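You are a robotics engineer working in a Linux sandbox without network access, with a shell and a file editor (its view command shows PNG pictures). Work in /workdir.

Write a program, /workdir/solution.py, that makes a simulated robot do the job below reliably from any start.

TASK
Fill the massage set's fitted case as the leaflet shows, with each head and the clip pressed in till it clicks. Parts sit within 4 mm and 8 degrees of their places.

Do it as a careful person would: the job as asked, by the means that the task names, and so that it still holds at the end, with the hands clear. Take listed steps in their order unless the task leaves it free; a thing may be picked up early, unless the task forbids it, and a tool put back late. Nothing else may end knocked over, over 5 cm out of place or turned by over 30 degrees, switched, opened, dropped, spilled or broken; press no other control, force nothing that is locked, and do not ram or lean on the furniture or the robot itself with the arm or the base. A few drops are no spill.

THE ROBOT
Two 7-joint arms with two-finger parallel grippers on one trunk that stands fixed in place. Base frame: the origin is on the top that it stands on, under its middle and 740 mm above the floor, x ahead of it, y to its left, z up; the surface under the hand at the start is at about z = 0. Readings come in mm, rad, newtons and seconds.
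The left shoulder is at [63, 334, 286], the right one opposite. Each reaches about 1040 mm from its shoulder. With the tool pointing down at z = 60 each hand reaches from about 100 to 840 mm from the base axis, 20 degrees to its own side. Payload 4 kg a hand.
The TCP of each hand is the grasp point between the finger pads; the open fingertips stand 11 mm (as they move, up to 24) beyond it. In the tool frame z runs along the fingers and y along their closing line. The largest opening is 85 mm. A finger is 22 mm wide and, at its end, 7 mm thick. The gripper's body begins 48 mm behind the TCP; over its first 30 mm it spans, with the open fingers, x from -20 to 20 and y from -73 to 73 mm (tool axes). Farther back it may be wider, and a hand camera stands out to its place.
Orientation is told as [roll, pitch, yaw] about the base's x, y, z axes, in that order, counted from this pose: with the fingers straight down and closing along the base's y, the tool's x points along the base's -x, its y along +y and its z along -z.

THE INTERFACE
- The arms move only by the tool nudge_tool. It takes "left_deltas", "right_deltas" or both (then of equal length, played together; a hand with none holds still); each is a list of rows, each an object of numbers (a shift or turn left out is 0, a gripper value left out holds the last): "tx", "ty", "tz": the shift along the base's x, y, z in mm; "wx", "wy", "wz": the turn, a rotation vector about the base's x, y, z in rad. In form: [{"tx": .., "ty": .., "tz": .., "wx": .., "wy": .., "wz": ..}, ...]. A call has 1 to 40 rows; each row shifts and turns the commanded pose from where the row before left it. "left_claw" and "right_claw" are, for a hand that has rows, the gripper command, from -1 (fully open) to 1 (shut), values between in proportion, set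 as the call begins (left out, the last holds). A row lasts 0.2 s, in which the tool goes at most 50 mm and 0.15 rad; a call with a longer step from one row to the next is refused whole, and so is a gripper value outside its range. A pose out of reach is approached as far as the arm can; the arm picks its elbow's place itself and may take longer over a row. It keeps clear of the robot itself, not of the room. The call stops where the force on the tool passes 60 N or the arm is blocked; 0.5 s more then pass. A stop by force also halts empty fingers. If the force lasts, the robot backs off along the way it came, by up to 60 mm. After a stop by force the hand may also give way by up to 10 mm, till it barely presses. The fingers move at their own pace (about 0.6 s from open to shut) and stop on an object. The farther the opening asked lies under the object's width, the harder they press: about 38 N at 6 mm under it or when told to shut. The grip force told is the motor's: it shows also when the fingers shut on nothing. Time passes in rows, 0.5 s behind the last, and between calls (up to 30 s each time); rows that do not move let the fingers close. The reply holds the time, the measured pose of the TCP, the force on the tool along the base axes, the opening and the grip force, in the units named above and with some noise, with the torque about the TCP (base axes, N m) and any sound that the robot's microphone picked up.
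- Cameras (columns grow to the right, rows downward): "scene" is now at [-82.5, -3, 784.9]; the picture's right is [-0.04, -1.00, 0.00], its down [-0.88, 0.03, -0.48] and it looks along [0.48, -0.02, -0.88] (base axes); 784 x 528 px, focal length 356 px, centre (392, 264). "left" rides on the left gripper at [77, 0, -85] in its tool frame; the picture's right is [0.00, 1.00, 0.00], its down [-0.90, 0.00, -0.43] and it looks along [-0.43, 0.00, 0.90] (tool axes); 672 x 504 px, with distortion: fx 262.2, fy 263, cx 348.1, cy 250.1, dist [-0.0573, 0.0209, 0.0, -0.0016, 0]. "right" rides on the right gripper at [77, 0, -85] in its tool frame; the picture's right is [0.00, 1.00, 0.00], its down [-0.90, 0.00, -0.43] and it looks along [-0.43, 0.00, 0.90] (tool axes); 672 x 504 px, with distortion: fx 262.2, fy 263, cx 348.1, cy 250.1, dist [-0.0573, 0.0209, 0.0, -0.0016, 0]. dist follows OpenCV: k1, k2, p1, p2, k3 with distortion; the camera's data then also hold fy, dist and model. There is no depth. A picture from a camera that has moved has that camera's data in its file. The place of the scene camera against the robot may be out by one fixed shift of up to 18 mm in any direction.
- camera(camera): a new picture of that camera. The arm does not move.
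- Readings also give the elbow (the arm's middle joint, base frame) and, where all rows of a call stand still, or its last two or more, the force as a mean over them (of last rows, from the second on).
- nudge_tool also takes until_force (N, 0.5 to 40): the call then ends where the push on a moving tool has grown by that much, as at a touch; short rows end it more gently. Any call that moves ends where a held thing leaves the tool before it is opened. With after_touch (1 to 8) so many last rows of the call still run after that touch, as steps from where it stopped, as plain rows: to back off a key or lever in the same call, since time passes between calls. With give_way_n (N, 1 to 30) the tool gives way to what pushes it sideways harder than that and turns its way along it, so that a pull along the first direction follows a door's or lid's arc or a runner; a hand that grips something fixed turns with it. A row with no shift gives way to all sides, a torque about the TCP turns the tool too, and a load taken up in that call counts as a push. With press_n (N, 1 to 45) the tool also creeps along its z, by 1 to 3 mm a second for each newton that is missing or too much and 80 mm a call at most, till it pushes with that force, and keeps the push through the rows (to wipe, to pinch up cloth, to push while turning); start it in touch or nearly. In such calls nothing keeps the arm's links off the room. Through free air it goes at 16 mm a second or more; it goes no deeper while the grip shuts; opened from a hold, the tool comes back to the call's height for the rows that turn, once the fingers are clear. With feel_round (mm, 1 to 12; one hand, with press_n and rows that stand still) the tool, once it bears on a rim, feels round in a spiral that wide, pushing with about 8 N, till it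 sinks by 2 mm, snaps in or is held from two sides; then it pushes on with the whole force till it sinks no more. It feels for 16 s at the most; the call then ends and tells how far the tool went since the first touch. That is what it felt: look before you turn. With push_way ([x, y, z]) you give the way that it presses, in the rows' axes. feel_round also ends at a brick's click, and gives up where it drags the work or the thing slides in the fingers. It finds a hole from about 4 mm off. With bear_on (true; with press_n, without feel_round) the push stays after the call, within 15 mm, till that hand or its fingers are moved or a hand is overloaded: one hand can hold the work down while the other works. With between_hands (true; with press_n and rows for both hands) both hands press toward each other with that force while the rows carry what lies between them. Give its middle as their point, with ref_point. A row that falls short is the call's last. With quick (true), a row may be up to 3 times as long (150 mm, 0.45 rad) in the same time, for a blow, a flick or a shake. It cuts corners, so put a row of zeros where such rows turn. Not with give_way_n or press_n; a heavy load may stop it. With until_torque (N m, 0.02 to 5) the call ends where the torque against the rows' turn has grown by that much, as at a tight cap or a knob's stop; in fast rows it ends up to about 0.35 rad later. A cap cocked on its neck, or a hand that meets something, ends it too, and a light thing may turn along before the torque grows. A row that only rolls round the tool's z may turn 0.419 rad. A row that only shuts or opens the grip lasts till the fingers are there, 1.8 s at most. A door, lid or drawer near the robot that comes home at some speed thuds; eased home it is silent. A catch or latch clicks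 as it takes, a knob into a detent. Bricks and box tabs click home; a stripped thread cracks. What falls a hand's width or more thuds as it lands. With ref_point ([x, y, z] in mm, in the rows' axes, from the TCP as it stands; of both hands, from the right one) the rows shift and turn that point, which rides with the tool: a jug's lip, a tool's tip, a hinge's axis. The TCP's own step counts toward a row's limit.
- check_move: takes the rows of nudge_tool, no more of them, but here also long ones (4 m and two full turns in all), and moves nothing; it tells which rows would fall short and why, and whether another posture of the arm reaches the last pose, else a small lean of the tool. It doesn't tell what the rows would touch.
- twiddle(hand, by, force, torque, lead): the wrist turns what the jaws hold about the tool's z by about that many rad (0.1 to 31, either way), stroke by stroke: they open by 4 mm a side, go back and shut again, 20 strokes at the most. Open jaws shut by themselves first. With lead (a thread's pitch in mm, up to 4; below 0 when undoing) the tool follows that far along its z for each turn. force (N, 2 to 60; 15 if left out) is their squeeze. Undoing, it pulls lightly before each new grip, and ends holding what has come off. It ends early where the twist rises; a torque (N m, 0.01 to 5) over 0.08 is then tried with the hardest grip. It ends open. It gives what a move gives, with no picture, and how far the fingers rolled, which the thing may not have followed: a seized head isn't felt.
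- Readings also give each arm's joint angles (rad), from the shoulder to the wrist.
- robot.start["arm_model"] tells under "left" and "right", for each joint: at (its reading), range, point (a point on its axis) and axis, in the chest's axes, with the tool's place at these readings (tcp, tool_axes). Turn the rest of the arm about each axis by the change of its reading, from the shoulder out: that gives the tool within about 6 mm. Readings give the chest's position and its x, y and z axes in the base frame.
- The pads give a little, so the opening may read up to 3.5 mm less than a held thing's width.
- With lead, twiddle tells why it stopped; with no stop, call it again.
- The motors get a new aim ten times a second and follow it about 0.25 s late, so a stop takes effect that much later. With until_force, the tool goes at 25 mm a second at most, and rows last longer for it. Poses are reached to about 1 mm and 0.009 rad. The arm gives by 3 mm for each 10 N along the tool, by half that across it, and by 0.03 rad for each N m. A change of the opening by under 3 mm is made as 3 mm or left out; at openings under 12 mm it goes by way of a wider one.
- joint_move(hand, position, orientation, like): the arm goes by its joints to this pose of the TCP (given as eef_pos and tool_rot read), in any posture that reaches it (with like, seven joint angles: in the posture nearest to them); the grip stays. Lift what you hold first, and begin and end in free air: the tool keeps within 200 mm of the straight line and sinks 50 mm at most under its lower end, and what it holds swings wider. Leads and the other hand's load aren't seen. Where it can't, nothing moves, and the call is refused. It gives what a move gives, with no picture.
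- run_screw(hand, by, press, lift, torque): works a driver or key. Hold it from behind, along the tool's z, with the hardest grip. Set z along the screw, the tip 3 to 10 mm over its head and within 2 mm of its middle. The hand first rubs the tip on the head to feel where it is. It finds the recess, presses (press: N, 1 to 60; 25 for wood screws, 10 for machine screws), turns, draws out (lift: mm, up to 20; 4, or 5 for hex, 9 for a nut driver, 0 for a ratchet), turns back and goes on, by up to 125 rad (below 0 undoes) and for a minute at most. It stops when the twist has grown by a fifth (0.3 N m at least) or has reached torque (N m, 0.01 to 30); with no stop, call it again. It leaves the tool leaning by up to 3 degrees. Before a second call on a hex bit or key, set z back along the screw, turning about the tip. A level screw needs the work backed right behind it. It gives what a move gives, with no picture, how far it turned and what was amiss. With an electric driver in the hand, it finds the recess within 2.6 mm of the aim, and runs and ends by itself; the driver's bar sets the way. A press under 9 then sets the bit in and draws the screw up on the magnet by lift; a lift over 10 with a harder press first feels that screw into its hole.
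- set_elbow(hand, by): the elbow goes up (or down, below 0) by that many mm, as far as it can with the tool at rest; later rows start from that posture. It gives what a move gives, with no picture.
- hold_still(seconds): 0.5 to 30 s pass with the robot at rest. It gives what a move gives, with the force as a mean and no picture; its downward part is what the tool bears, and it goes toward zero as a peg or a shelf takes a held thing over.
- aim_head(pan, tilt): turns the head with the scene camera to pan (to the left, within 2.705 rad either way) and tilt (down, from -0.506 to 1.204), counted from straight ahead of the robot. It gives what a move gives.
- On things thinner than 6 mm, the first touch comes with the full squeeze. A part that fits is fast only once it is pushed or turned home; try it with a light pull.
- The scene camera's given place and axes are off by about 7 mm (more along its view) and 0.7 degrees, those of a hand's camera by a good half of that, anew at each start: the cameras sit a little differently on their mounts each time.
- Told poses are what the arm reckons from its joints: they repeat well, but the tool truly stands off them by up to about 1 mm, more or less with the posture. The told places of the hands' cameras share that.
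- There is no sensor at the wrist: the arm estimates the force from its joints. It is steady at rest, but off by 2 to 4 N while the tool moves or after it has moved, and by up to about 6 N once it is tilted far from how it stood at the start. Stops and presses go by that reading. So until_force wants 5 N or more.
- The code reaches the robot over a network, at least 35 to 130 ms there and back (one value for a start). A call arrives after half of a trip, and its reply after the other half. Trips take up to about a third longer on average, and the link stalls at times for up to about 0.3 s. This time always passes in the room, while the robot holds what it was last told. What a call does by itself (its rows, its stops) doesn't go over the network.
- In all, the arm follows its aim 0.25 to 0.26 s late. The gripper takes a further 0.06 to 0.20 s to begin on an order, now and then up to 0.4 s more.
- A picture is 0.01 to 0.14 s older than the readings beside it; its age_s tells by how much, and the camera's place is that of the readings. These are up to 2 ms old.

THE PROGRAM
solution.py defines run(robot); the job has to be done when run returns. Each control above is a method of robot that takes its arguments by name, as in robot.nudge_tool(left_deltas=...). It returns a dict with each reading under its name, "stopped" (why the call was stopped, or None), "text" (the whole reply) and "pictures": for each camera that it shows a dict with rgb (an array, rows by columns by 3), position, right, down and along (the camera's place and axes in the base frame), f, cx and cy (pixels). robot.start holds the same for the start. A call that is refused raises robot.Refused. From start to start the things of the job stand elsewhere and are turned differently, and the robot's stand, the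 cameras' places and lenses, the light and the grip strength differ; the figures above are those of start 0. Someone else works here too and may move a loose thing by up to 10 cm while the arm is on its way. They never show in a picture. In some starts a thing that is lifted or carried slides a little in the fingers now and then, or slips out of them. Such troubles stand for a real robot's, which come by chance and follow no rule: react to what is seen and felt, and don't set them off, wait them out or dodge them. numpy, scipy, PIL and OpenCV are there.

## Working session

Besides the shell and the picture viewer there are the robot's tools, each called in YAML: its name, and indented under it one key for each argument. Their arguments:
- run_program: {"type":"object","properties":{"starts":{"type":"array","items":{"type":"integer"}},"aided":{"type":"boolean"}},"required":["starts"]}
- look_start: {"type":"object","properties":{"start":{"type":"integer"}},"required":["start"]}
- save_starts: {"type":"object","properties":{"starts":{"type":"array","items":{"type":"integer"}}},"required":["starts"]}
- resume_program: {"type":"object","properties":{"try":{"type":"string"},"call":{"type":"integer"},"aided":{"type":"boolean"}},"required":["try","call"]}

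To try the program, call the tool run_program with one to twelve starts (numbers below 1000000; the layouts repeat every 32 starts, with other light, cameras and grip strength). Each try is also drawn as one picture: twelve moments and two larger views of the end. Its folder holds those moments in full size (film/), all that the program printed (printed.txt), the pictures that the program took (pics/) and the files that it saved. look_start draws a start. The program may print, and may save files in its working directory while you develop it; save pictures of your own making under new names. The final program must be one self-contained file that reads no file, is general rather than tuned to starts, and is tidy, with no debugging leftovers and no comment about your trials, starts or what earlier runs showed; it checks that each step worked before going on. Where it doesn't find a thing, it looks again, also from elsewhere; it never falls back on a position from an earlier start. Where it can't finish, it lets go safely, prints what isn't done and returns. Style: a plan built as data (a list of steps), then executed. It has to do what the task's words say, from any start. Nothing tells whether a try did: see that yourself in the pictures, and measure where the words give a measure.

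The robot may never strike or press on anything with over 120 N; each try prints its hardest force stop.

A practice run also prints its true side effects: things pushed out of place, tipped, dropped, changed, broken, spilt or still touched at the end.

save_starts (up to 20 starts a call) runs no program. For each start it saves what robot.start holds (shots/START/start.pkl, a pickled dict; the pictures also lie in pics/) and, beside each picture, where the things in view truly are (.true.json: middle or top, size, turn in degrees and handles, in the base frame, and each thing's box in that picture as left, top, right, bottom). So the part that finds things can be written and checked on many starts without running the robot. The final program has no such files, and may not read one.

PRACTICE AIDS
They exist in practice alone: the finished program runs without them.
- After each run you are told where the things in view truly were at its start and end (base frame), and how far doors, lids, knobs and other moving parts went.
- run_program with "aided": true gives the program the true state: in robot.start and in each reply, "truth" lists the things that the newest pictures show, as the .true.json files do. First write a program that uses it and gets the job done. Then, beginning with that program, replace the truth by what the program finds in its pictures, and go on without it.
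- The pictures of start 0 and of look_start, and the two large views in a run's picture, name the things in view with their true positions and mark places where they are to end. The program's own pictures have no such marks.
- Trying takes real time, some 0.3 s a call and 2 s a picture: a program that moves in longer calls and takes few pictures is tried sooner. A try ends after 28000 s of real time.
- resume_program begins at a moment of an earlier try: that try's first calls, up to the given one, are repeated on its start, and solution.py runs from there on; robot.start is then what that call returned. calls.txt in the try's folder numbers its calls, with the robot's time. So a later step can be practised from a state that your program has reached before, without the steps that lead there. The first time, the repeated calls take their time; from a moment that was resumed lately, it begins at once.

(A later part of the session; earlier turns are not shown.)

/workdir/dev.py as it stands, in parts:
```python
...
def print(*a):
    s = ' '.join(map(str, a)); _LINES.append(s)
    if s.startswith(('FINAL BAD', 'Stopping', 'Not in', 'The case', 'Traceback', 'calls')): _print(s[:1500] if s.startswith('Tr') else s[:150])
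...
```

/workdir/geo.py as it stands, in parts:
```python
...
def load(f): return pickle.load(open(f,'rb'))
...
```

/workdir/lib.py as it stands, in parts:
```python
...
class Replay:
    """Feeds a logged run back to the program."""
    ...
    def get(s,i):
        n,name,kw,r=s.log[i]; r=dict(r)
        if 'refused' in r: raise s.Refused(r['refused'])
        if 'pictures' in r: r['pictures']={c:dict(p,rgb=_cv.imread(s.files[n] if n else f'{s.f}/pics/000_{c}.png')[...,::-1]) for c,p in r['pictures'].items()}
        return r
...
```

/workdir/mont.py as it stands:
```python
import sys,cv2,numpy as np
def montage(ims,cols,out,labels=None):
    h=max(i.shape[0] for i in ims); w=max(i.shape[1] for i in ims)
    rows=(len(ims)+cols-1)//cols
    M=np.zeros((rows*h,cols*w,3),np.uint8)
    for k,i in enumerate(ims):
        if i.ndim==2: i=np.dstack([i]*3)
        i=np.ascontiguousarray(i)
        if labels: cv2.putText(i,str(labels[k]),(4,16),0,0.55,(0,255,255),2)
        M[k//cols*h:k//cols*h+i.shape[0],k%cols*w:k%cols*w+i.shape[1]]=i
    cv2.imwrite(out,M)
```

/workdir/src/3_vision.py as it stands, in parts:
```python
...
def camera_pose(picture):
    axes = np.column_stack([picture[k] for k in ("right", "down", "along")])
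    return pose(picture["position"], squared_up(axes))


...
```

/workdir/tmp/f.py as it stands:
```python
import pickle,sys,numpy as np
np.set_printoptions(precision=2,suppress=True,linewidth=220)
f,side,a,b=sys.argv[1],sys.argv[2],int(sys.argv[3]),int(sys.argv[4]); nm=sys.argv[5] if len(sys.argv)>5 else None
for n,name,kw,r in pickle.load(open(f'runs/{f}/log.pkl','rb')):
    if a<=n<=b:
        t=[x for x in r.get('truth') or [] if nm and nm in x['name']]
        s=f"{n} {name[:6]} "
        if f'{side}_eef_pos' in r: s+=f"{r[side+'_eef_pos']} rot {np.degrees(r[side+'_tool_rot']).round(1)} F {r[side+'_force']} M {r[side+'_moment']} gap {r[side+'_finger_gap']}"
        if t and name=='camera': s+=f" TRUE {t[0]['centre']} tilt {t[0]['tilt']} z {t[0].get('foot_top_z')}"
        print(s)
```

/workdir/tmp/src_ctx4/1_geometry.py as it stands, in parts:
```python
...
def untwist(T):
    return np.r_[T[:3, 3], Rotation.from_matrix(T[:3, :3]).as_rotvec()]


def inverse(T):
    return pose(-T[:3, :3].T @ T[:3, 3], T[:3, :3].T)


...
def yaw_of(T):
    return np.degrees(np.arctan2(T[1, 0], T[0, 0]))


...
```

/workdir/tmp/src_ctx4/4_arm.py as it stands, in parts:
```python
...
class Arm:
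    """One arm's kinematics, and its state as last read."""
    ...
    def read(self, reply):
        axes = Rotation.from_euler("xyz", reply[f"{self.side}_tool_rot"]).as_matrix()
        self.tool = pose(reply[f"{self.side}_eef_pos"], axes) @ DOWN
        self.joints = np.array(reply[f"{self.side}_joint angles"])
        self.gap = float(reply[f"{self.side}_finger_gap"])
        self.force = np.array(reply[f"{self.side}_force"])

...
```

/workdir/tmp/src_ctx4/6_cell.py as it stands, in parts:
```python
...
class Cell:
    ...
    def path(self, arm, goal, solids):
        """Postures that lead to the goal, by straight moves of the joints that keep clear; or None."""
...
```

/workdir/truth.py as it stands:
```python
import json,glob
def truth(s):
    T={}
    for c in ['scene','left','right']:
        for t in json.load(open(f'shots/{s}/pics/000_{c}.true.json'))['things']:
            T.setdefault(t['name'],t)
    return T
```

```bash
cd /workdir && sed -n '/===== charger/,$p' runs/018_start10/dbg.txt | cut -c1-330; sed -n '1,4p;/===== ball/,/===== flat/p' runs/018_start10/dbg.txt | cut -c1-260; cat ov.py
```

```text
[460 913s] ===== charger
[460 913s] stroke right charger at [ 539. -413.   47.] lean 0 w 29 cost 0.6
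[463 921s]  refit (0.95 n96 0.7/0.8) [-1.1 -1.9  0.2]
[466 925s]  refit (0.85 n145 0.5/0.3) [-1.5 -2.2  0.2]
[469 930s] stroke right charger at [191. 125.  59.] lean 0 w 29 cost 0.5
   TEXT 470 joint_move ['heard: thud', 'stopped (right hand): the held thing left the tool; the commanded pose is now the measured one']
charger: the right arm did not get through: stopped (right hand): the held thing left the tool; the commanded pose is now the measured one
charger: the charger slipped out of the fingers
[470 933s] FIND AGAIN charger
[481 952s] park right
[489 979s]  found [-20.6 203.6  12.6] {'name': 'charger', 'centre': [490.0, -112.0, 32.0], 'size': [45.0, 29.0, 64.0], 'yaw': 85.0, 'tilt': 0, 'foot_top_z': [0.0, 64.0]}
Stopping: there is no way on for the charger.
Not in the case: charger, bottle.
FINAL BAD ['charger', 'bottle'] gun 0.7/0/1 clip 0.8/0/0 ball 0.9/1/0 flat 1.4/1/0 bullet 1.0/0/0 fork 0.7/1/0 cushion 0.9/1/0 wedge 0.9/1/0 dome 1.6/0/0 battery 0.8/0/0 charger 382.1/0/81 bottle 361.1/0/0
calls 492 clock 979.4 real 641 cpu 140
[8 22s] park left
[11 29s] park left
[35 84s] stock {'gun': 1, 'clip': 2, 'ball': 589, 'flat': 1, 'bullet': 1, 'fork': 2, 'cushion': 1, 'wedge': 2, 'dome': 2, 'battery': 2, 'charger': 3, 'bottle': 1} clutter 23
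[35 84s] ===== gun
[110 255s] ===== ball
[110 255s] stroke right ball at [ 331. -861.   28.] lean 15 w 20 cost 2.2
ball: the ball is not where it was
[114 263s] FIND AGAIN ball
[132 307s]  found [-0.4 -0.7  1. ] {'name': 'ball head', 'centre': [307.0, -254.0, 16.0], 'size': [38.0, 38.0, 66.0], 'yaw': -120.0, 'tilt': 78, 'foot_top_z': [-9.0, 41.0]}
[132 307s] stroke left ball at [ 293. -278.   28.] lean 15 w 20 cost 2.2
[133 319s] park right
[136 327s]  refit (0.98 n108 0.7/0.0) [ 0.1 -0.2  1. ]
[139 332s]  refit (0.98 n153 1.2/0.0) [0.3 1.  1.1]
[142 337s] handover [370.  28. 154.] [-44.   0.  18.  72.  72.  68.]
   REFUSED 144 joint_move it found no way there; nothing moved
[149 352s]  load 2 (0.44 n24 0.0/0.0) (0.91 n50 0.6/2.2) [-0.7  0.1  0.2  0.1  1.9  1.1] err [-0.6  0.1  0.4] tilt 49/47 gap 20.0
[158 361s]  load 2 (0.76 n88 0.0/0.0) (0.96 n108 1.8/2.0) [ 0.2  0.2 -0.7 -1.8 -0.8  0. ] err [-0.7 -1.7  0.2] tilt 47/47 gap 37.7
[158 361s] stroke right ball at [478. -18.  65.] lean 2 w 38 cost 0.4
[158 361s] park left
[161 371s]  load 1 (0.66 n52 0.0/0.0) (0.94 n72 0.8/0.3) [ 0.3 -0.8  0.1 -0.2  0.3 -0. ] err [ 0.4 -1.7  1.2] tilt 0/0 gap 37.7
[167 378s]  feel {'force': 10, 'step': 3} miss [-0.52 -0.2  18.9 ] F [-1.5 -0.5 -0.2] gap 37.7 True bottom 17.9
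   TEXT 168 nudge_tool ['heard: snap']
[168 381s]  feel {'force': 24, 'step': 2} miss [ 4.45  3.6  27.55] F [ 0.3 -1.2  1.9] gap 37.7 True bottom 13.1
[172 386s]  SEAT ball
[172 386s] ===== flat
# ov.py FOLDER n1 n2 ... : overlays of recorded fits
from lib import *
def draw(folder,ns,size=480,z=4):
    R=Replay(folder); rec=pickle.load(open(R.f+'/rec.pkl','rb')); c=Cell(R); ims=[]
    for i,(n,name,kw,r) in enumerate(R.log):
        if 'left_eef_pos' in r:
            for a in c.arms.values(): a.read(r)
        if n not in ns: continue
        (cam,p),=R.get(i)['pictures'].items(); v=c.view(cam,p); rs=[x for x in rec if x[0]==n]
        if not rs: ims.append(cv2.resize(show(v),(size,size*3//4))); continue
        v.eye=rs[0][4]; P=[x for x in rs if x[1]!='case']; C=[x for x in rs if x[1]=='case']
        if not P: ims.append(cv2.resize(show(v),(size,size*3//4))); continue
        part,T=PARTS[P[-1][2]],P[-1][3]; mid=carry(T,part.middle); cc=v.project(mid); zz=min(z,size/2.3/part.size/v.scale(mid))
        M=np.array([[zz,0,size/2-cc[0]*zz],[0,zz,size/2-cc[1]*zz]]); im=cv2.warpAffine(show(v),M,(size,size),flags=cv2.INTER_CUBIC)
        e=part_edges(part,T,v,2.5)
        for q,m in zip(v.project(e.points),e.matched()): cv2.circle(im,tuple(np.round(M@[*q,1]).astype(int)),1,(255,255,255) if m else (255,0,255),-1)
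        for x in C[-1:]:
            for q in v.project(carry(x[3],FOAM_EDGES[0])): cv2.circle(im,tuple(np.round(M@[*q,1]).astype(int)),1,(0,255,0),-1)
        cv2.putText(im,f'{folder[-2:]} {n}',(4,18),0,.6,(0,255,255),2); ims.append(im)
    return ims
if __name__=='__main__':
    ims=[]; f=None; ns=[]
    for a in sys.argv[1:]+['end']:
        if a.isdigit(): ns.append(int(a)); continue
        if f: ims+=draw(f,ns)
        f,ns=a,[]
    montage(ims,4,'tmp/a.png'); print(len(ims))
```

```bash
cd /workdir && sed -n '/===== ball/,/===== flat/p' runs/018_start14/dbg.txt | grep -v "stays on" | cut -c1-200 | head -50; sed -n '/===== bullet/,/===== fork/p' runs/018_start21/dbg.txt | cut -c1-200 | head -30;  sed -n '/===== flat/,/===== bullet/p' runs/018_start2/dbg.txt | cut -c1-220 | head -30
```

```text
[126 278s] ===== ball
[126 278s] stroke left ball at [ 338. -121.   28.] lean 15 w 20 cost 2.3
[127 280s] park right
[130 288s]  refit (1.00 n105 1.2/0.1) [-0.5 -1.   0.3]
[133 293s]  refit (0.97 n185 0.4/0.0) [-0.8 -1.3  0.4]
[137 299s] handover [370.  30. 155.] [ 45.   0.  20. -71. -71.  68.]
   REFUSED 139 joint_move it found no way there; nothing moved
[144 319s]  load 2 (0.70 n135 0.0/0.0) (1.00 n195 0.9/0.9) [ 0.2 -0.2 -0.7 -0.  -0.9  0.2] err [ 0.8 -0.1 -0.2] tilt 47/47 gap 20.0
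[153 329s]  load 2 (0.73 n121 0.0/0.0) (1.00 n167 0.8/0.6) [-0.4  0.1 -0.6  0.6 -0.1 -0. ] err [ 1.  -0.4 -0. ] tilt 47/47 gap 37.7
[153 329s] stroke right ball at [472. 192.  65.] lean 1 w 38 cost 0.4
[153 329s] park left
[156 339s]  load 1 (0.22 n6 0.0/0.0) (1.00 n31 2.6/1.5) [-2.5 -0.9 -1.2  1.   1.2  0. ] err [ 0.9  3.3 -2.4] tilt 2/2 gap 37.7
[162 347s]  feel {'force': 10, 'step': 3} miss [-0.45  1.02 26.92] F [2.7 1.4 4. ] gap 37.7 True bottom 26.1
   TEXT 163 nudge_tool ['the right tool went since the first touch: [1.4, -1.7, -0.4]']
[166 368s] stroke right ball at [474. 189.  63.] lean 2 w 38 cost 0.2
[168 371s]  load 1 (0.15 n8 0.0/0.0) (1.00 n60 1.4/1.7) [-0.8  1.  -0.9 -0.2  1.7  0. ] err [-3.3  2.7 -1.6] tilt 1/0 gap 37.7
[174 378s]  feel {'force': 10, 'step': 3} miss [ 0.02 -0.46 27.7 ] F [ 1.5 -0.1  2.1] gap 37.7 True bottom 26.6
   TEXT 175 nudge_tool ['the right tool went since the first touch: [5.4, -2.4, -0.6]']
[178 399s] stroke right ball at [472. 196.  62.] lean 3 w 38 cost 0.7
[180 407s]  load 1 (0.35 n41 0.0/0.0) (1.00 n104 3.2/3.0) [ 0.9 -0.9 -0.7 -0.1  3.   0.1] err [-0.9 -3.6 -1.5] tilt 3/3 gap 37.7
[186 414s]  feel {'force': 10, 'step': 3} miss [-0.19 -0.24 27.35] F [ 2.6 -1.   1.9] gap 37.7 True bottom 26.6
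   TEXT 187 nudge_tool ['the right tool went since the first touch: [4.0, -0.7, -0.4]']
[190 435s] stroke right ball at [470. 195.  62.] lean 6 w 38 cost 0.7
[192 438s]  load 1 (0.27 n29 0.0/0.0) (0.96 n101 3.3/3.8) [ 0.5 -0.  -0.9 -0.1  3.8  0.1] err [ 2.4 -3.3 -1.7] tilt 4/4 gap 37.7
[198 446s]  feel {'force': 10, 'step': 3} miss [ 0.08 -0.19 27.47] F [ 1.3 -0.2  2.1] gap 37.7 True bottom 26.9
   TEXT 199 nudge_tool ['the right tool went since the first touch: [4.4, -0.2, -0.4]']
[202 466s] stroke right ball at [469. 190.  61.] lean 10 w 38 cost 2.4
[204 471s]  load 1 (0.33 n35 0.0/0.0) (0.99 n98 3.7/3.9) [ 0.8  1.  -0.7  0.3  3.9  0. ] err [ 3.2  2.8 -1.2] tilt 4/8 gap 37.7
[214 481s]  feel {'force': 10, 'step': 3} miss [ 0.3   0.4  27.45] F [ 2.5 -0.3  2.6] gap 37.7 True bottom 27.3
   TEXT 215 nudge_tool ['the right tool went since the first touch: [-0.1, -1.2, -0.5]']
[218 501s] stroke right ball at [475. 190.  60.] lean 14 w 38 cost 1.4
   REFUSED 219 joint_move it found no way there; nothing moved
[222 516s]  load 1 (0.00 n0 0.0/0.0) (1.00 n41 1.4/0.5) [-1.2  0.1 -1.   0.2  0.5 -0. ] err [-3.6  3.7 -0.8] tilt 1/1 gap 37.7
[228 523s]  feel {'force': 10, 'step': 3} miss [-0.49  0.19 28.99] F [ 1.8 -2.1  3.7] gap 37.7 True bottom 27.8
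   TEXT 229 nudge_tool ['the right tool went since the first touch: [4.3, 2.9, -0.2]']
[233 545s] stroke right ball at [473. 188.  59.] lean 14 w 38 cost 0.2
[235 549s]  load 1 (0.54 n36 0.0/0.0) (0.97 n65 3.1/2.5) [ 1.5  0.2 -0.4 -1.   2.3  0.3] err [-0.4  4.5 -0.4] tilt 3/4 gap 37.2
[241 556s]  feel {'force': 10, 'step': 3} miss [ 0.36  1.15 28.22] F [4.5 1.4 1.5] gap 37.2 True bottom 27.3
   TEXT 242 nudge_tool ['the right tool went since the first touch: [1.7, -0.1, -0.6]']
[245 577s] stroke right ball at [470. 194.  59.] lean 16 w 38 cost 1.9
   REFUSED 246 joint_move it found no way there; nothing moved
[249 589s]  load 1 (0.33 n41 0.0/0.0) (0.99 n129 3.2/3.8) [ 0.6 -0.8 -0.7 -1.   3.6  0.3] err [ 2.2 -3.  -0.9] tilt 4/3 gap 37.2
[255 596s]  feel {'force': 10, 'step': 3} miss [ 0.24 -0.05 28.7 ] F [ 0.2 -1.5  1.9] gap 37.2 True bottom 27.6
   TEXT 256 nudge_tool ['the right tool went since the first touch: [3.5, -2.6, -1.0]']
[259 617s] stroke right ball at [470. 190.  58.] lean 20 w 38 cost 2.8
[261 622s]  load 1 (0.33 n43 0.0/0.0) (1.00 n127 5.1/6.3) [ 0.7  0.7 -0.8 -0.2  6.3  0. ] err [ 2.4  2.7 -0.4] tilt 6/6 gap 37.2
[267 629s]  feel {'force': 10, 'step': 3} miss [ 0.64  0.46 28.38] F [1.7 2.6 0.7] gap 37.2 True bottom 27.6
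   TEXT 268 nudge_tool ['the right tool went since the first touch: [0.7, -0.7, -0.5]']
[271 650s] stroke right ball at [472. 189.  57.] lean 26 w 38 cost 1.3
   REFUSED 272 joint_move it found no way there; nothing moved
[214 433s] ===== bullet
[214 433s] stroke left bullet at [ 452. -165.   26.] lean 0 w 20 cost 2.9
[215 436s] park right
[218 444s]  refit (0.98 n91 1.4/0.5) [-0.5 -2.7  0.4]
[221 449s]  refit (0.80 n114 0.4/0.0) [-0.6 -2.3  0.4]
[224 453s] handover [370.  26. 153.] [-44.   0.  13.  69.  69.  69.]
[229 465s]  load 2 (0.62 n69 0.0/0.0) (0.92 n122 1.5/0.9) [-0.8 -0.2  1.1 -0.  -0.9  0. ] err [-0.6 -2.2  1.5] tilt 44/45 gap 20.1
[238 474s]  load 2 (0.66 n103 0.0/0.0) (0.92 n141 0.3/0.5) [-0.2  0.4  0.   0.1  0.5  0. ] err [-0.8 -1.6  1.7] tilt 44/45 gap 23.9
[238 474s] stroke right bullet at [458. 135.  66.] lean 0 w 24 cost 1.8
[238 474s] park left
[241 483s]  load 1 (0.55 n48 0.0/0.0) (0.98 n85 1.0/0.8) [-1.1 -0.2 -0.   0.6  0.5 -0. ] err [-0.3 -1.8  1.8] tilt 1/1 gap 23.9
bullet: the case is not where it was
[253 491s] stroke right bullet at [459. 136.  66.] lean 1 w 24 cost 1.4
[255 493s]  load 1 (0.90 n79 0.0/0.0) (0.93 n81 0.3/0.1) [ 0.  0.  0. -0.  0. -0.] err [ 0.  -1.9  2.1] tilt 0/1 gap 23.9
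bullet: the case is not where it was
[263 500s] stroke right bullet at [459. 136.  66.] lean 1 w 24 cost 1.4
[265 501s]  load 1 (0.91 n81 0.0/0.0) (0.94 n82 0.5/0.2) [-0. -0.  0. -0.  0. -0.] err [-0.2 -1.8  1.7] tilt 0/1 gap 23.9
bullet: the case is not where it was
[273 508s] stroke right bullet at [459. 136.  66.] lean 1 w 24 cost 1.4
[275 509s]  load 1 (0.82 n73 0.0/0.0) (0.97 n85 0.5/0.2) [ 0.1  0.2  0.4 -0.1  0.2  0. ] err [ 0.3 -1.3  1.4] tilt 0/1 gap 23.9
bullet: the case is not where it was
[283 516s] stroke right bullet at [459. 136.  67.] lean 1 w 24 cost 1.4
[285 518s]  load 1 (0.87 n77 0.0/0.0) (0.91 n79 0.7/0.4) [ 0.  0.  0. -0.  0. -0.] err [ 0.7 -1.2  1.7] tilt 0/1 gap 23.9
bullet: the case is not where it was
[293 524s] stroke right bullet at [459. 136.  67.] lean 1 w 24 cost 1.4
[295 526s]  load 1 (0.91 n80 0.0/0.0) (0.98 n85 0.5/0.1) [-0.4 -0.1  0.1 -0.1 -0.1 -0. ] err [ 0.6 -1.7  1.8] tilt 0/1 gap 23.9
bullet: the case is not where it was
[303 532s] stroke right bullet at [459. 136.  67.] lean 1 w 24 cost 1.4
[305 534s]  load 1 (0.86 n76 0.0/0.0) (0.92 n81 0.3/0.2) [-0.   0.2  0.2  0.   0.2  0. ] err [ 0.7 -2.3  1.2] tilt 0/1 gap 23.9
bullet: the case is not where it was
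[191 409s] ===== flat
[191 409s] stroke left flat at [134. -89.  26.] lean 1 w 20 cost 5.0
[195 418s]  refit (1.00 n100 3.2/0.0) [-0.4  2.   0.2]
[198 423s]  refit (0.83 n132 0.3/0.1) [-0.5  1.8  0.3]
[201 428s] handover [370.  19. 158.] [-43.   0.   5.  60.  60.  75.]
[202 430s] park right
[207 444s]  load 2 (0.86 n89 0.0/0.0) (1.00 n98 0.5/0.6) [ 0.1 -0.5 -0.3 -0.1 -0.2  0.5] err [-0.7 -0.5  1.1] tilt 39/39 gap 19.7
[216 453s]  load 2 (0.89 n183 0.0/0.0) (0.98 n204 0.5/0.7) [ 0.1 -0.1 -0.  -0.7  0.  -0. ] err [-0.8 -0.8  0.6] tilt 38/39 gap 35.7
[216 453s] stroke right flat at [429. 242.  66.] lean 1 w 36 cost 3.1
[216 453s] park left
[219 463s]  load 1 (0.47 n49 0.0/0.0) (0.72 n86 0.5/2.0) (0.66 n70 3.0/4.1) +13 [-2.7  1.1  2.8  1.7 -7.2  0.2] err [ 1.3 -5.2 -1.2] tilt 7/1 gap 35.7
[225 471s]  feel {'force': 10, 'step': 3} miss [ 0.18 -0.15 26.85] F [ 0.2 -0.4  3. ] gap 35.7 True bottom 26.2
   TEXT 226 nudge_tool ['the right tool went since the first touch: [-2.2, -3.2, -11.1]', 'stopped in row 2 (right hand): it sank and bears again, or is held from two sides; the commanded pose is now the measured one']
   TEXT 228 nudge_tool ['heard: snap']
[228 486s]  feel {'force': 24, 'step': 2} miss [ 4.17  5.07 25.09] F [3.5 1.3 1.8] gap 35.7 True bottom 10.2
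[232 491s]  SEAT flat
[232 491s] ===== bullet
```

```bash
cd /workdir && python ov.py 018_start14 153 156 168 180 018_start2 216 219 018_start21 241 244 && grep -n "camera" runs/018_start21/calls.txt | sed -n '55,75p' | tr '\n' ' '
```

```text
Traceback (most recent call last):
  File "/workdir/ov.py", line 25, in <module>
    if f: ims+=draw(f,ns)
               ~~~~^^^^^^
  File "/workdir/ov.py", line 9, in draw
    (cam,p),=R.get(i)['pictures'].items(); v=c.view(cam,p); rs=[x for x in rec if x[0]==n]
    ^^^^^^^^
ValueError: not enough values to unpack (expected 1, got 0)
```

```bash
cd /workdir && python - <<'EOF'
import pickle
for f,a,b in (('018_start14',150,182),('018_start2',214,221),('018_start21',239,256)):
    print(f,[(n,k.get('camera')) for n,nm,k,r in pickle.load(open(f'runs/{f}/log.pkl','rb')) if nm=='camera' and a<=n<=b])
    print([ (x[0],x[1]) for x in pickle.load(open(f'runs/{f}/rec.pkl','rb')) if a<=x[0]<=b])
EOF
```

```text
018_start14 [(152, 'right'), (153, 'left'), (156, 'right'), (160, 'right'), (168, 'right'), (172, 'right'), (180, 'right')]
[(152, 'load'), (153, 'load'), (156, 'load'), (156, 'case'), (160, 'case'), (168, 'load'), (168, 'case'), (172, 'case'), (180, 'load'), (180, 'case')]
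018_start2 [(215, 'right'), (216, 'left'), (219, 'right')]
[(215, 'load'), (216, 'load'), (219, 'load'), (219, 'case')]
018_start21 [(241, 'right'), (245, 'right'), (247, 'right'), (249, 'right'), (252, 'scene'), (253, 'right'), (255, 'right')]
[(241, 'load'), (241, 'case'), (245, 'case'), (247, 'case'), (255, 'load'), (255, 'case')]
```

```bash
cd /workdir && python ov.py 018_start14 152 153 156 168 180 018_start2 215 216 219 018_start21 241 245 247 249 && python - <<'EOF'
from lib import *
import pickle
rec=pickle.load(open('runs/018_start21/rec.pkl','rb'))
for x in rec:
    if x[1]=='case' and 100<x[0]<345: print(x[0],x[3][:3,3].round(1),round(yaw_of(x[3]),2), x[4][:3,3].round(1))
EOF
python tmp/f.py 018_start21 right 241 256 bullet
```

```text
12
122 [375.2  86.6   0.2] -91.98 [336.7 278.7 263. ]
126 [375.2  86.9   0.4] -91.98 [335.2 276.2 192.1]
160 [374.8  87.1  -0.1] -92.19 [520.3 287.6 245.7]
164 [374.8  87.    0. ] -92.23 [526.3 286.9 169.8]
203 [374.7  87.    0.5] -92.1 [462.4 263.2 247.4]
207 [374.8  87.    0.5] -92.12 [460.9 264.9 174.4]
241 [374.8  86.6   0.5] -92.08 [460.5 210.6 248. ]
245 [374.6  86.5   0.3] -92.24 [459.5 212.  175.4]
247 [374.8  86.9   0.2] -92.14 [459.6 211.  174. ]
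255 [375.   86.7   0.3] -92.08 [458.6 212.5 247.6]
265 [374.9  86.8   0.4] -92.09 [459.4 211.8 247.1]
275 [375.   86.7   0.1] -92.06 [459.7 211.9 246.8]
285 [374.8  86.7   0.5] -92.06 [459.  212.3 247.4]
295 [374.9  86.8   0.3] -92.09 [459.2 212.1 247.5]
305 [374.8  86.7   0.3] -92.07 [459.2 212.7 247.2]
315 [375.   86.8   0.3] -92.06 [459.2 212.7 247.6]
325 [374.9  86.6   0.4] -92.08 [459.3 212.7 248.5]
329 [374.6  86.6   0.3] -92.27 [459.6 212.7 175.8]
241 camera  TRUE [459.0, 136.0, 139.0] tilt 1 z [104.0, 173.0]
242 check_ 
243 nudge_ [458.9, 135.3, 151.6] rot [  0.6  -0.9 -92.3] F [-0.8, -0.7, 2.3] M [0.05, -0.1, 0.18] gap 23.9
244 nudge_ [458.1, 135.7, 89.4] rot [  0.5  -1.  -92.3] F [0.0, 0.0, 2.5] M [0.03, -0.09, 0.1] gap 23.9
245 camera  TRUE [458.0, 136.0, 67.0] tilt 1 z [33.0, 101.0]
246 nudge_ [458.3, 134.6, 87.8] rot [  0.5  -0.9 -92.3] F [-1.3, 1.0, 3.0] M [-0.18, -0.22, 0.02] gap 23.9
247 camera  TRUE [458.0, 135.0, 66.0] tilt 1 z [31.0, 100.0]
248 nudge_ [458.5, 136.3, 89.1] rot [  1.1  -0.9 -91.8] F [0.4, 0.8, 0.5] M [-0.18, -0.1, 0.11] gap 23.9
249 camera  TRUE [459.0, 137.0, 67.0] tilt 1 z [32.0, 101.0]
250 nudge_ [458.6, 136.1, 107.0] rot [  1.   -0.9 -91.8] F [-1.6, -0.1, 1.0] M [-0.02, -0.35, 0.02] gap 23.9
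251 nudge_ [457.9, 135.5, 161.9] rot [  0.9  -1.1 -91.8] F [0.2, 0.7, 0.8] M [-0.06, -0.03, 0.03] gap 23.9
252 camera  TRUE [458.0, 136.0, 140.0] tilt 1 z [105.0, 174.0]
253 camera  TRUE [458.0, 136.0, 140.0] tilt 1 z [105.0, 174.0]
254 joint_ [458.7, 136.0, 161.3] rot [  0.9  -1.  -91.8] F [-0.7, 0.0, -0.6] M [0.03, -0.19, 0.21] gap 23.9
255 camera  TRUE [459.0, 137.0, 139.0] tilt 1 z [105.0, 173.0]
256 check_ 
```

View /workdir/tmp/a.png

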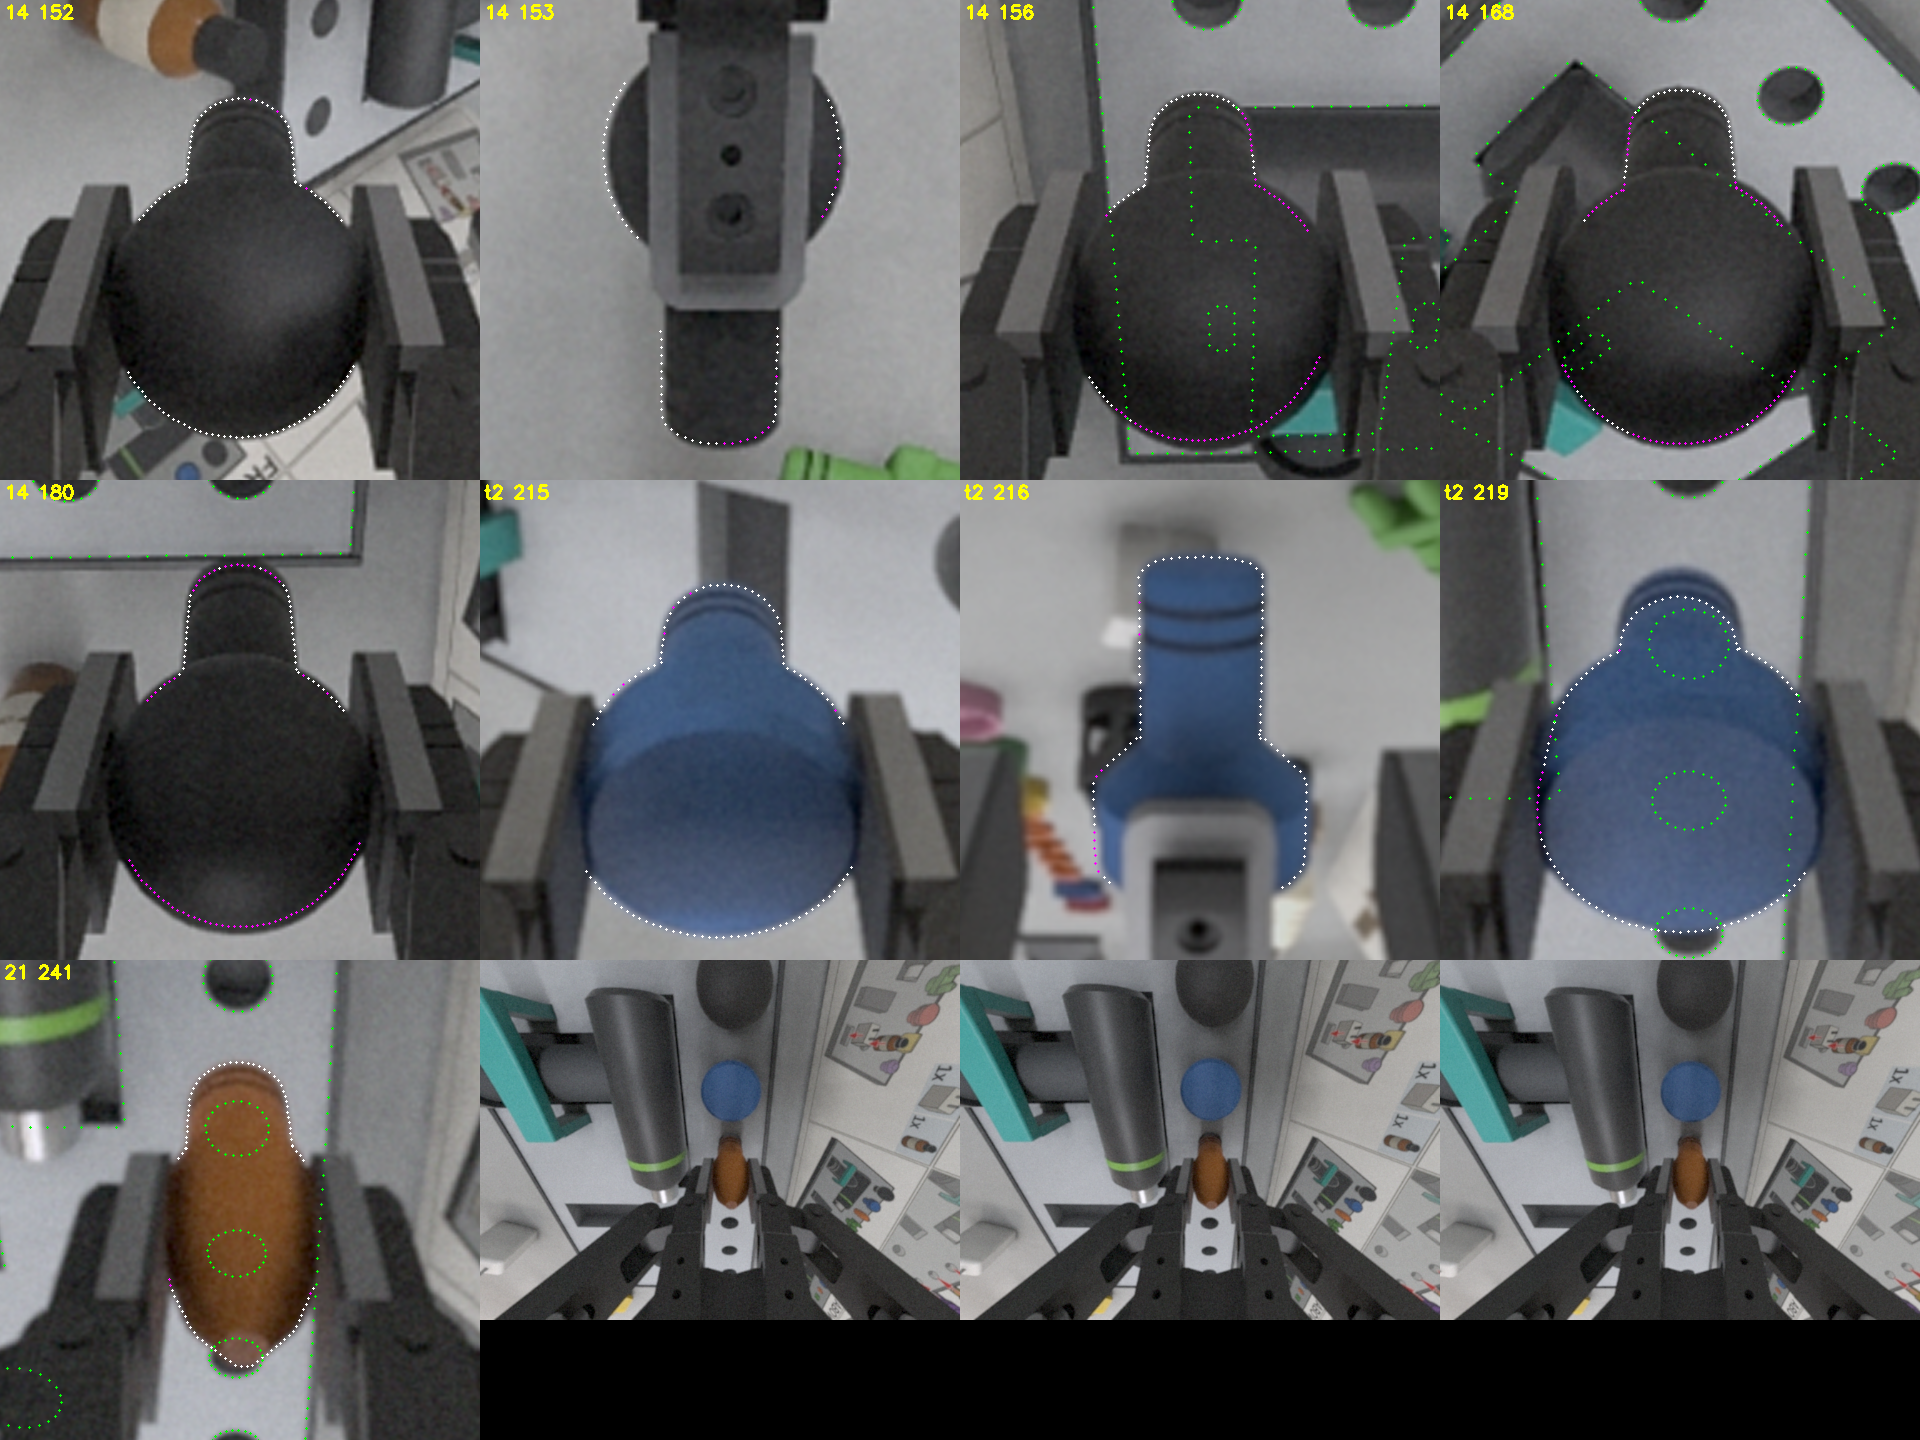

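```bash
cd /workdir && grep -h -B0 " load .* +1[0-9]" runs/01[5678]_*/dbg.txt | cut -c1-200 | sed 's/  */ /g'; echo; python - <<'EOF'
import re,glob,numpy as np
S=[]
for f in glob.glob('/workdir/runs/01[678]_*/dbg.txt'):
    for l in open(f):
        m=re.search(r'load 1 \(([\d.]+) n(\d+) \S+ \(([\d.]+) n(\d+) ([\d.]+)/([\d.]+)\)',l)
        if m: S.append([float(x) for x in m.groups()])
S=np.array(S); print(len(S)); print(np.percentile(S,[2,10,25,50,75,90,98],axis=0).round(2))
EOF
```

```text
[47 120s] load 1 (0.34 n70 0.0/0.0) (0.59 n119 0.5/1.7) (0.53 n91 19.9/48.6) +13 [-0.4 -0.2 -0.3 -0.1 1.5 0.7] err [0.2 2.1 0.6] tilt 2/0 gap 48.0
--
[155 344s] load 2 (0.03 n6 0.0/0.0) (0.03 n8 0.0/1.9) (0.91 n208 10.2/16.3) +13 [ 8.3 0.1 6.9 -1.9 -61.1 -0.9] err [ 0.2 -0.3 -0.9] tilt 100/99 gap 19.7
--
[261 512s] load 1 (0.66 n63 0.0/0.0) (0.68 n67 0.5/0.4) (0.68 n51 10.3/4.2) +13 [ 0. 0. -0. -0. -0. 0.] err [-0. 0.2 1.7] tilt 0/0 gap 18.2
--
[597 1238s] load 1 (0.40 n39 0.0/0.0) (0.75 n85 1.4/0.6) (0.59 n91 7.8/2.3) +13 [ 0.3 1.1 -0.2 -0.4 -0.4 -0. ] err [-1.2 0.6 0.8] tilt 1/0 gap 34.7
--
[772 1556s] load 1 (0.46 n36 0.0/0.0) (0.72 n56 0.9/0.3) (0.40 n40 29.1/30.4) +13 [-0.7 0.2 -0. -0.3 -0.1 0. ] err [ 1.1 2. -0.1] tilt 0/0 gap 31.6
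--
[502 1031s] load 1 (0.35 n34 0.0/0.0) (0.74 n73 2.3/1.9) (0.33 n36 23.2/29.9) +13 [-0.6 0.9 -0.7 -0.4 -1.9 0. ] err [-0.8 -1.8 1.4] tilt 2/0 gap 31.3
--
[46 118s] load 1 (0.29 n70 0.0/0.0) (0.71 n164 1.2/1.0) (0.16 n26 2.1/4.3) +13 [-1.4 0.4 -0.9 0.3 0.9 -0.1] err [1.8 0.1 0.9] tilt 1/0 gap 48.0
--
[46 118s] load 1 (0.24 n22 0.0/0.0) (0.73 n64 0.8/1.1) (0.47 n40 16.0/26.9) +13 [-1.8 0.5 1.7 1.8 3.1 0.4] err [ 1.7 -0.1 -0.1] tilt 4/0 gap 38.0
--
[410 830s] load 1 (0.35 n41 0.0/0.0) (0.66 n76 1.4/2.2) (0.45 n58 15.2/14.8) +13 [ 0. 0.5 -0.1 0.1 -2.1 -0.7] err [ 0. -1.2 0.2] tilt 2/0 gap 29.2
--
[535 1109s] load 1 (0.13 n11 0.0/0.0) (0.69 n58 1.5/1.3) (0.32 n39 6.3/2.3) +13 [-0.6 0.6 -0.2 0.5 -1.2 -0. ] err [-1.9 1.7 -0.3] tilt 1/0 gap 31.6
--
[45 131s] load 1 (0.42 n83 0.0/0.0) (0.68 n134 1.0/1.0) (0.30 n45 3.6/22.5) +13 [-0.9 -0.3 -0.9 0.2 1. -0.1] err [0. 1.7 1.1] tilt 1/0 gap 47.9
--
[345 673s] load 2 (0.12 n29 0.0/0.0) (0.25 n58 1.2/2.7) (1.00 n216 7.5/3.4) +13 [ 7.5 1.5 -1.2 1.1 -42. 1.1] err [-1.7 2.5 0.4] tilt 94/95 gap 20.1
--
[219 463s] load 1 (0.47 n49 0.0/0.0) (0.72 n86 0.5/2.0) (0.66 n70 3.0/4.1) +13 [-2.7 1.1 2.8 1.7 -7.2 0.2] err [ 1.3 -5.2 -1.2] tilt 7/1 gap 35.7

235
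[[1.2000e-01 7.0000e+00 7.0000e-01 3.2360e+01 2.0000e-01 1.0000e-01]
 [2.1000e-01 2.5000e+01 8.0000e-01 6.1000e+01 4.0000e-01 2.0000e-01]
 [3.8000e-01 3.9000e+01 8.9000e-01 8.3000e+01 7.0000e-01 4.0000e-01]
 [5.6000e-01 6.1000e+01 9.5000e-01 9.5000e+01 1.1000e+00 7.0000e-01]
 [7.4000e-01 8.1000e+01 9.9000e-01 1.3050e+02 1.4000e+00 1.2500e+00]
 [9.1000e-01 1.0860e+02 1.0000e+00 1.7600e+02 2.1000e+00 2.9000e+00]
 [9.9000e-01 1.5932e+02 1.0000e+00 2.0792e+02 3.8600e+00 5.5600e+00]]
```

```bash
cd /workdir && cat > tmp/cmp.py <<'EOF'
import sys; sys.path.insert(0,'/workdir')
from lib import *
ims=[]
for f,a,b in (('018_start2',215,219),('018_start21',237,241),('018_start14',152,156),('018_start10',157,161)):
    R=Replay(f); P=[]
    for n in (a,b):
        (cam,p),=R.get(n)['pictures'].items(); r=R.log[n][3]
        arm=Arm(cam,R.start); arm.read(r) if 'left_eef_pos' in r else print('nopos')
        print(f,n,cam,untwist(inverse(arm.tool)@camera_pose(p)).round(3),r.get(cam+'_finger_gap'),p.get('age_s'))
        P.append(cv2.resize(p['rgb'][150:350,250:450,::-1].copy(),None,fx=2.4,fy=2.4,interpolation=cv2.INTER_CUBIC))
    g=[cv2.cvtColor(x,cv2.COLOR_BGR2GRAY) for x in P]
    ims+=P+[np.dstack([g[0],g[1],g[1]])]
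montage(ims,3,'tmp/a.png')
EOF
python tmp/cmp.py
```

```text
nopos
018_start2 215 right [-19.7  104.2   98.24  -0.87  -0.2   -1.62] None 0.096
nopos
018_start2 219 right [ -5.1  493.7  100.81   0.02  -0.69   3.06] None 0.118
nopos
018_start21 237 right [-12.8   81.   118.4   -0.94  -0.27  -1.63] None 0.038
nopos
018_start21 241 right [-28.8  368.   107.3   -0.01   0.7   -3.02] None 0.048
nopos
018_start14 152 right [149.7   51.   111.9   -0.99   0.32   1.63] None 0.041
nopos
018_start14 156 right [-27.8  243.4   98.1   -0.44   0.     0.04] None 0.019
nopos
018_start10 157 right [ 40.63 168.32  98.08  -0.99  -0.35  -1.62] None 0.039
nopos
018_start10 161 right [  9.58 306.35  81.07   0.03  -0.65   3.  ] None 0.03
```

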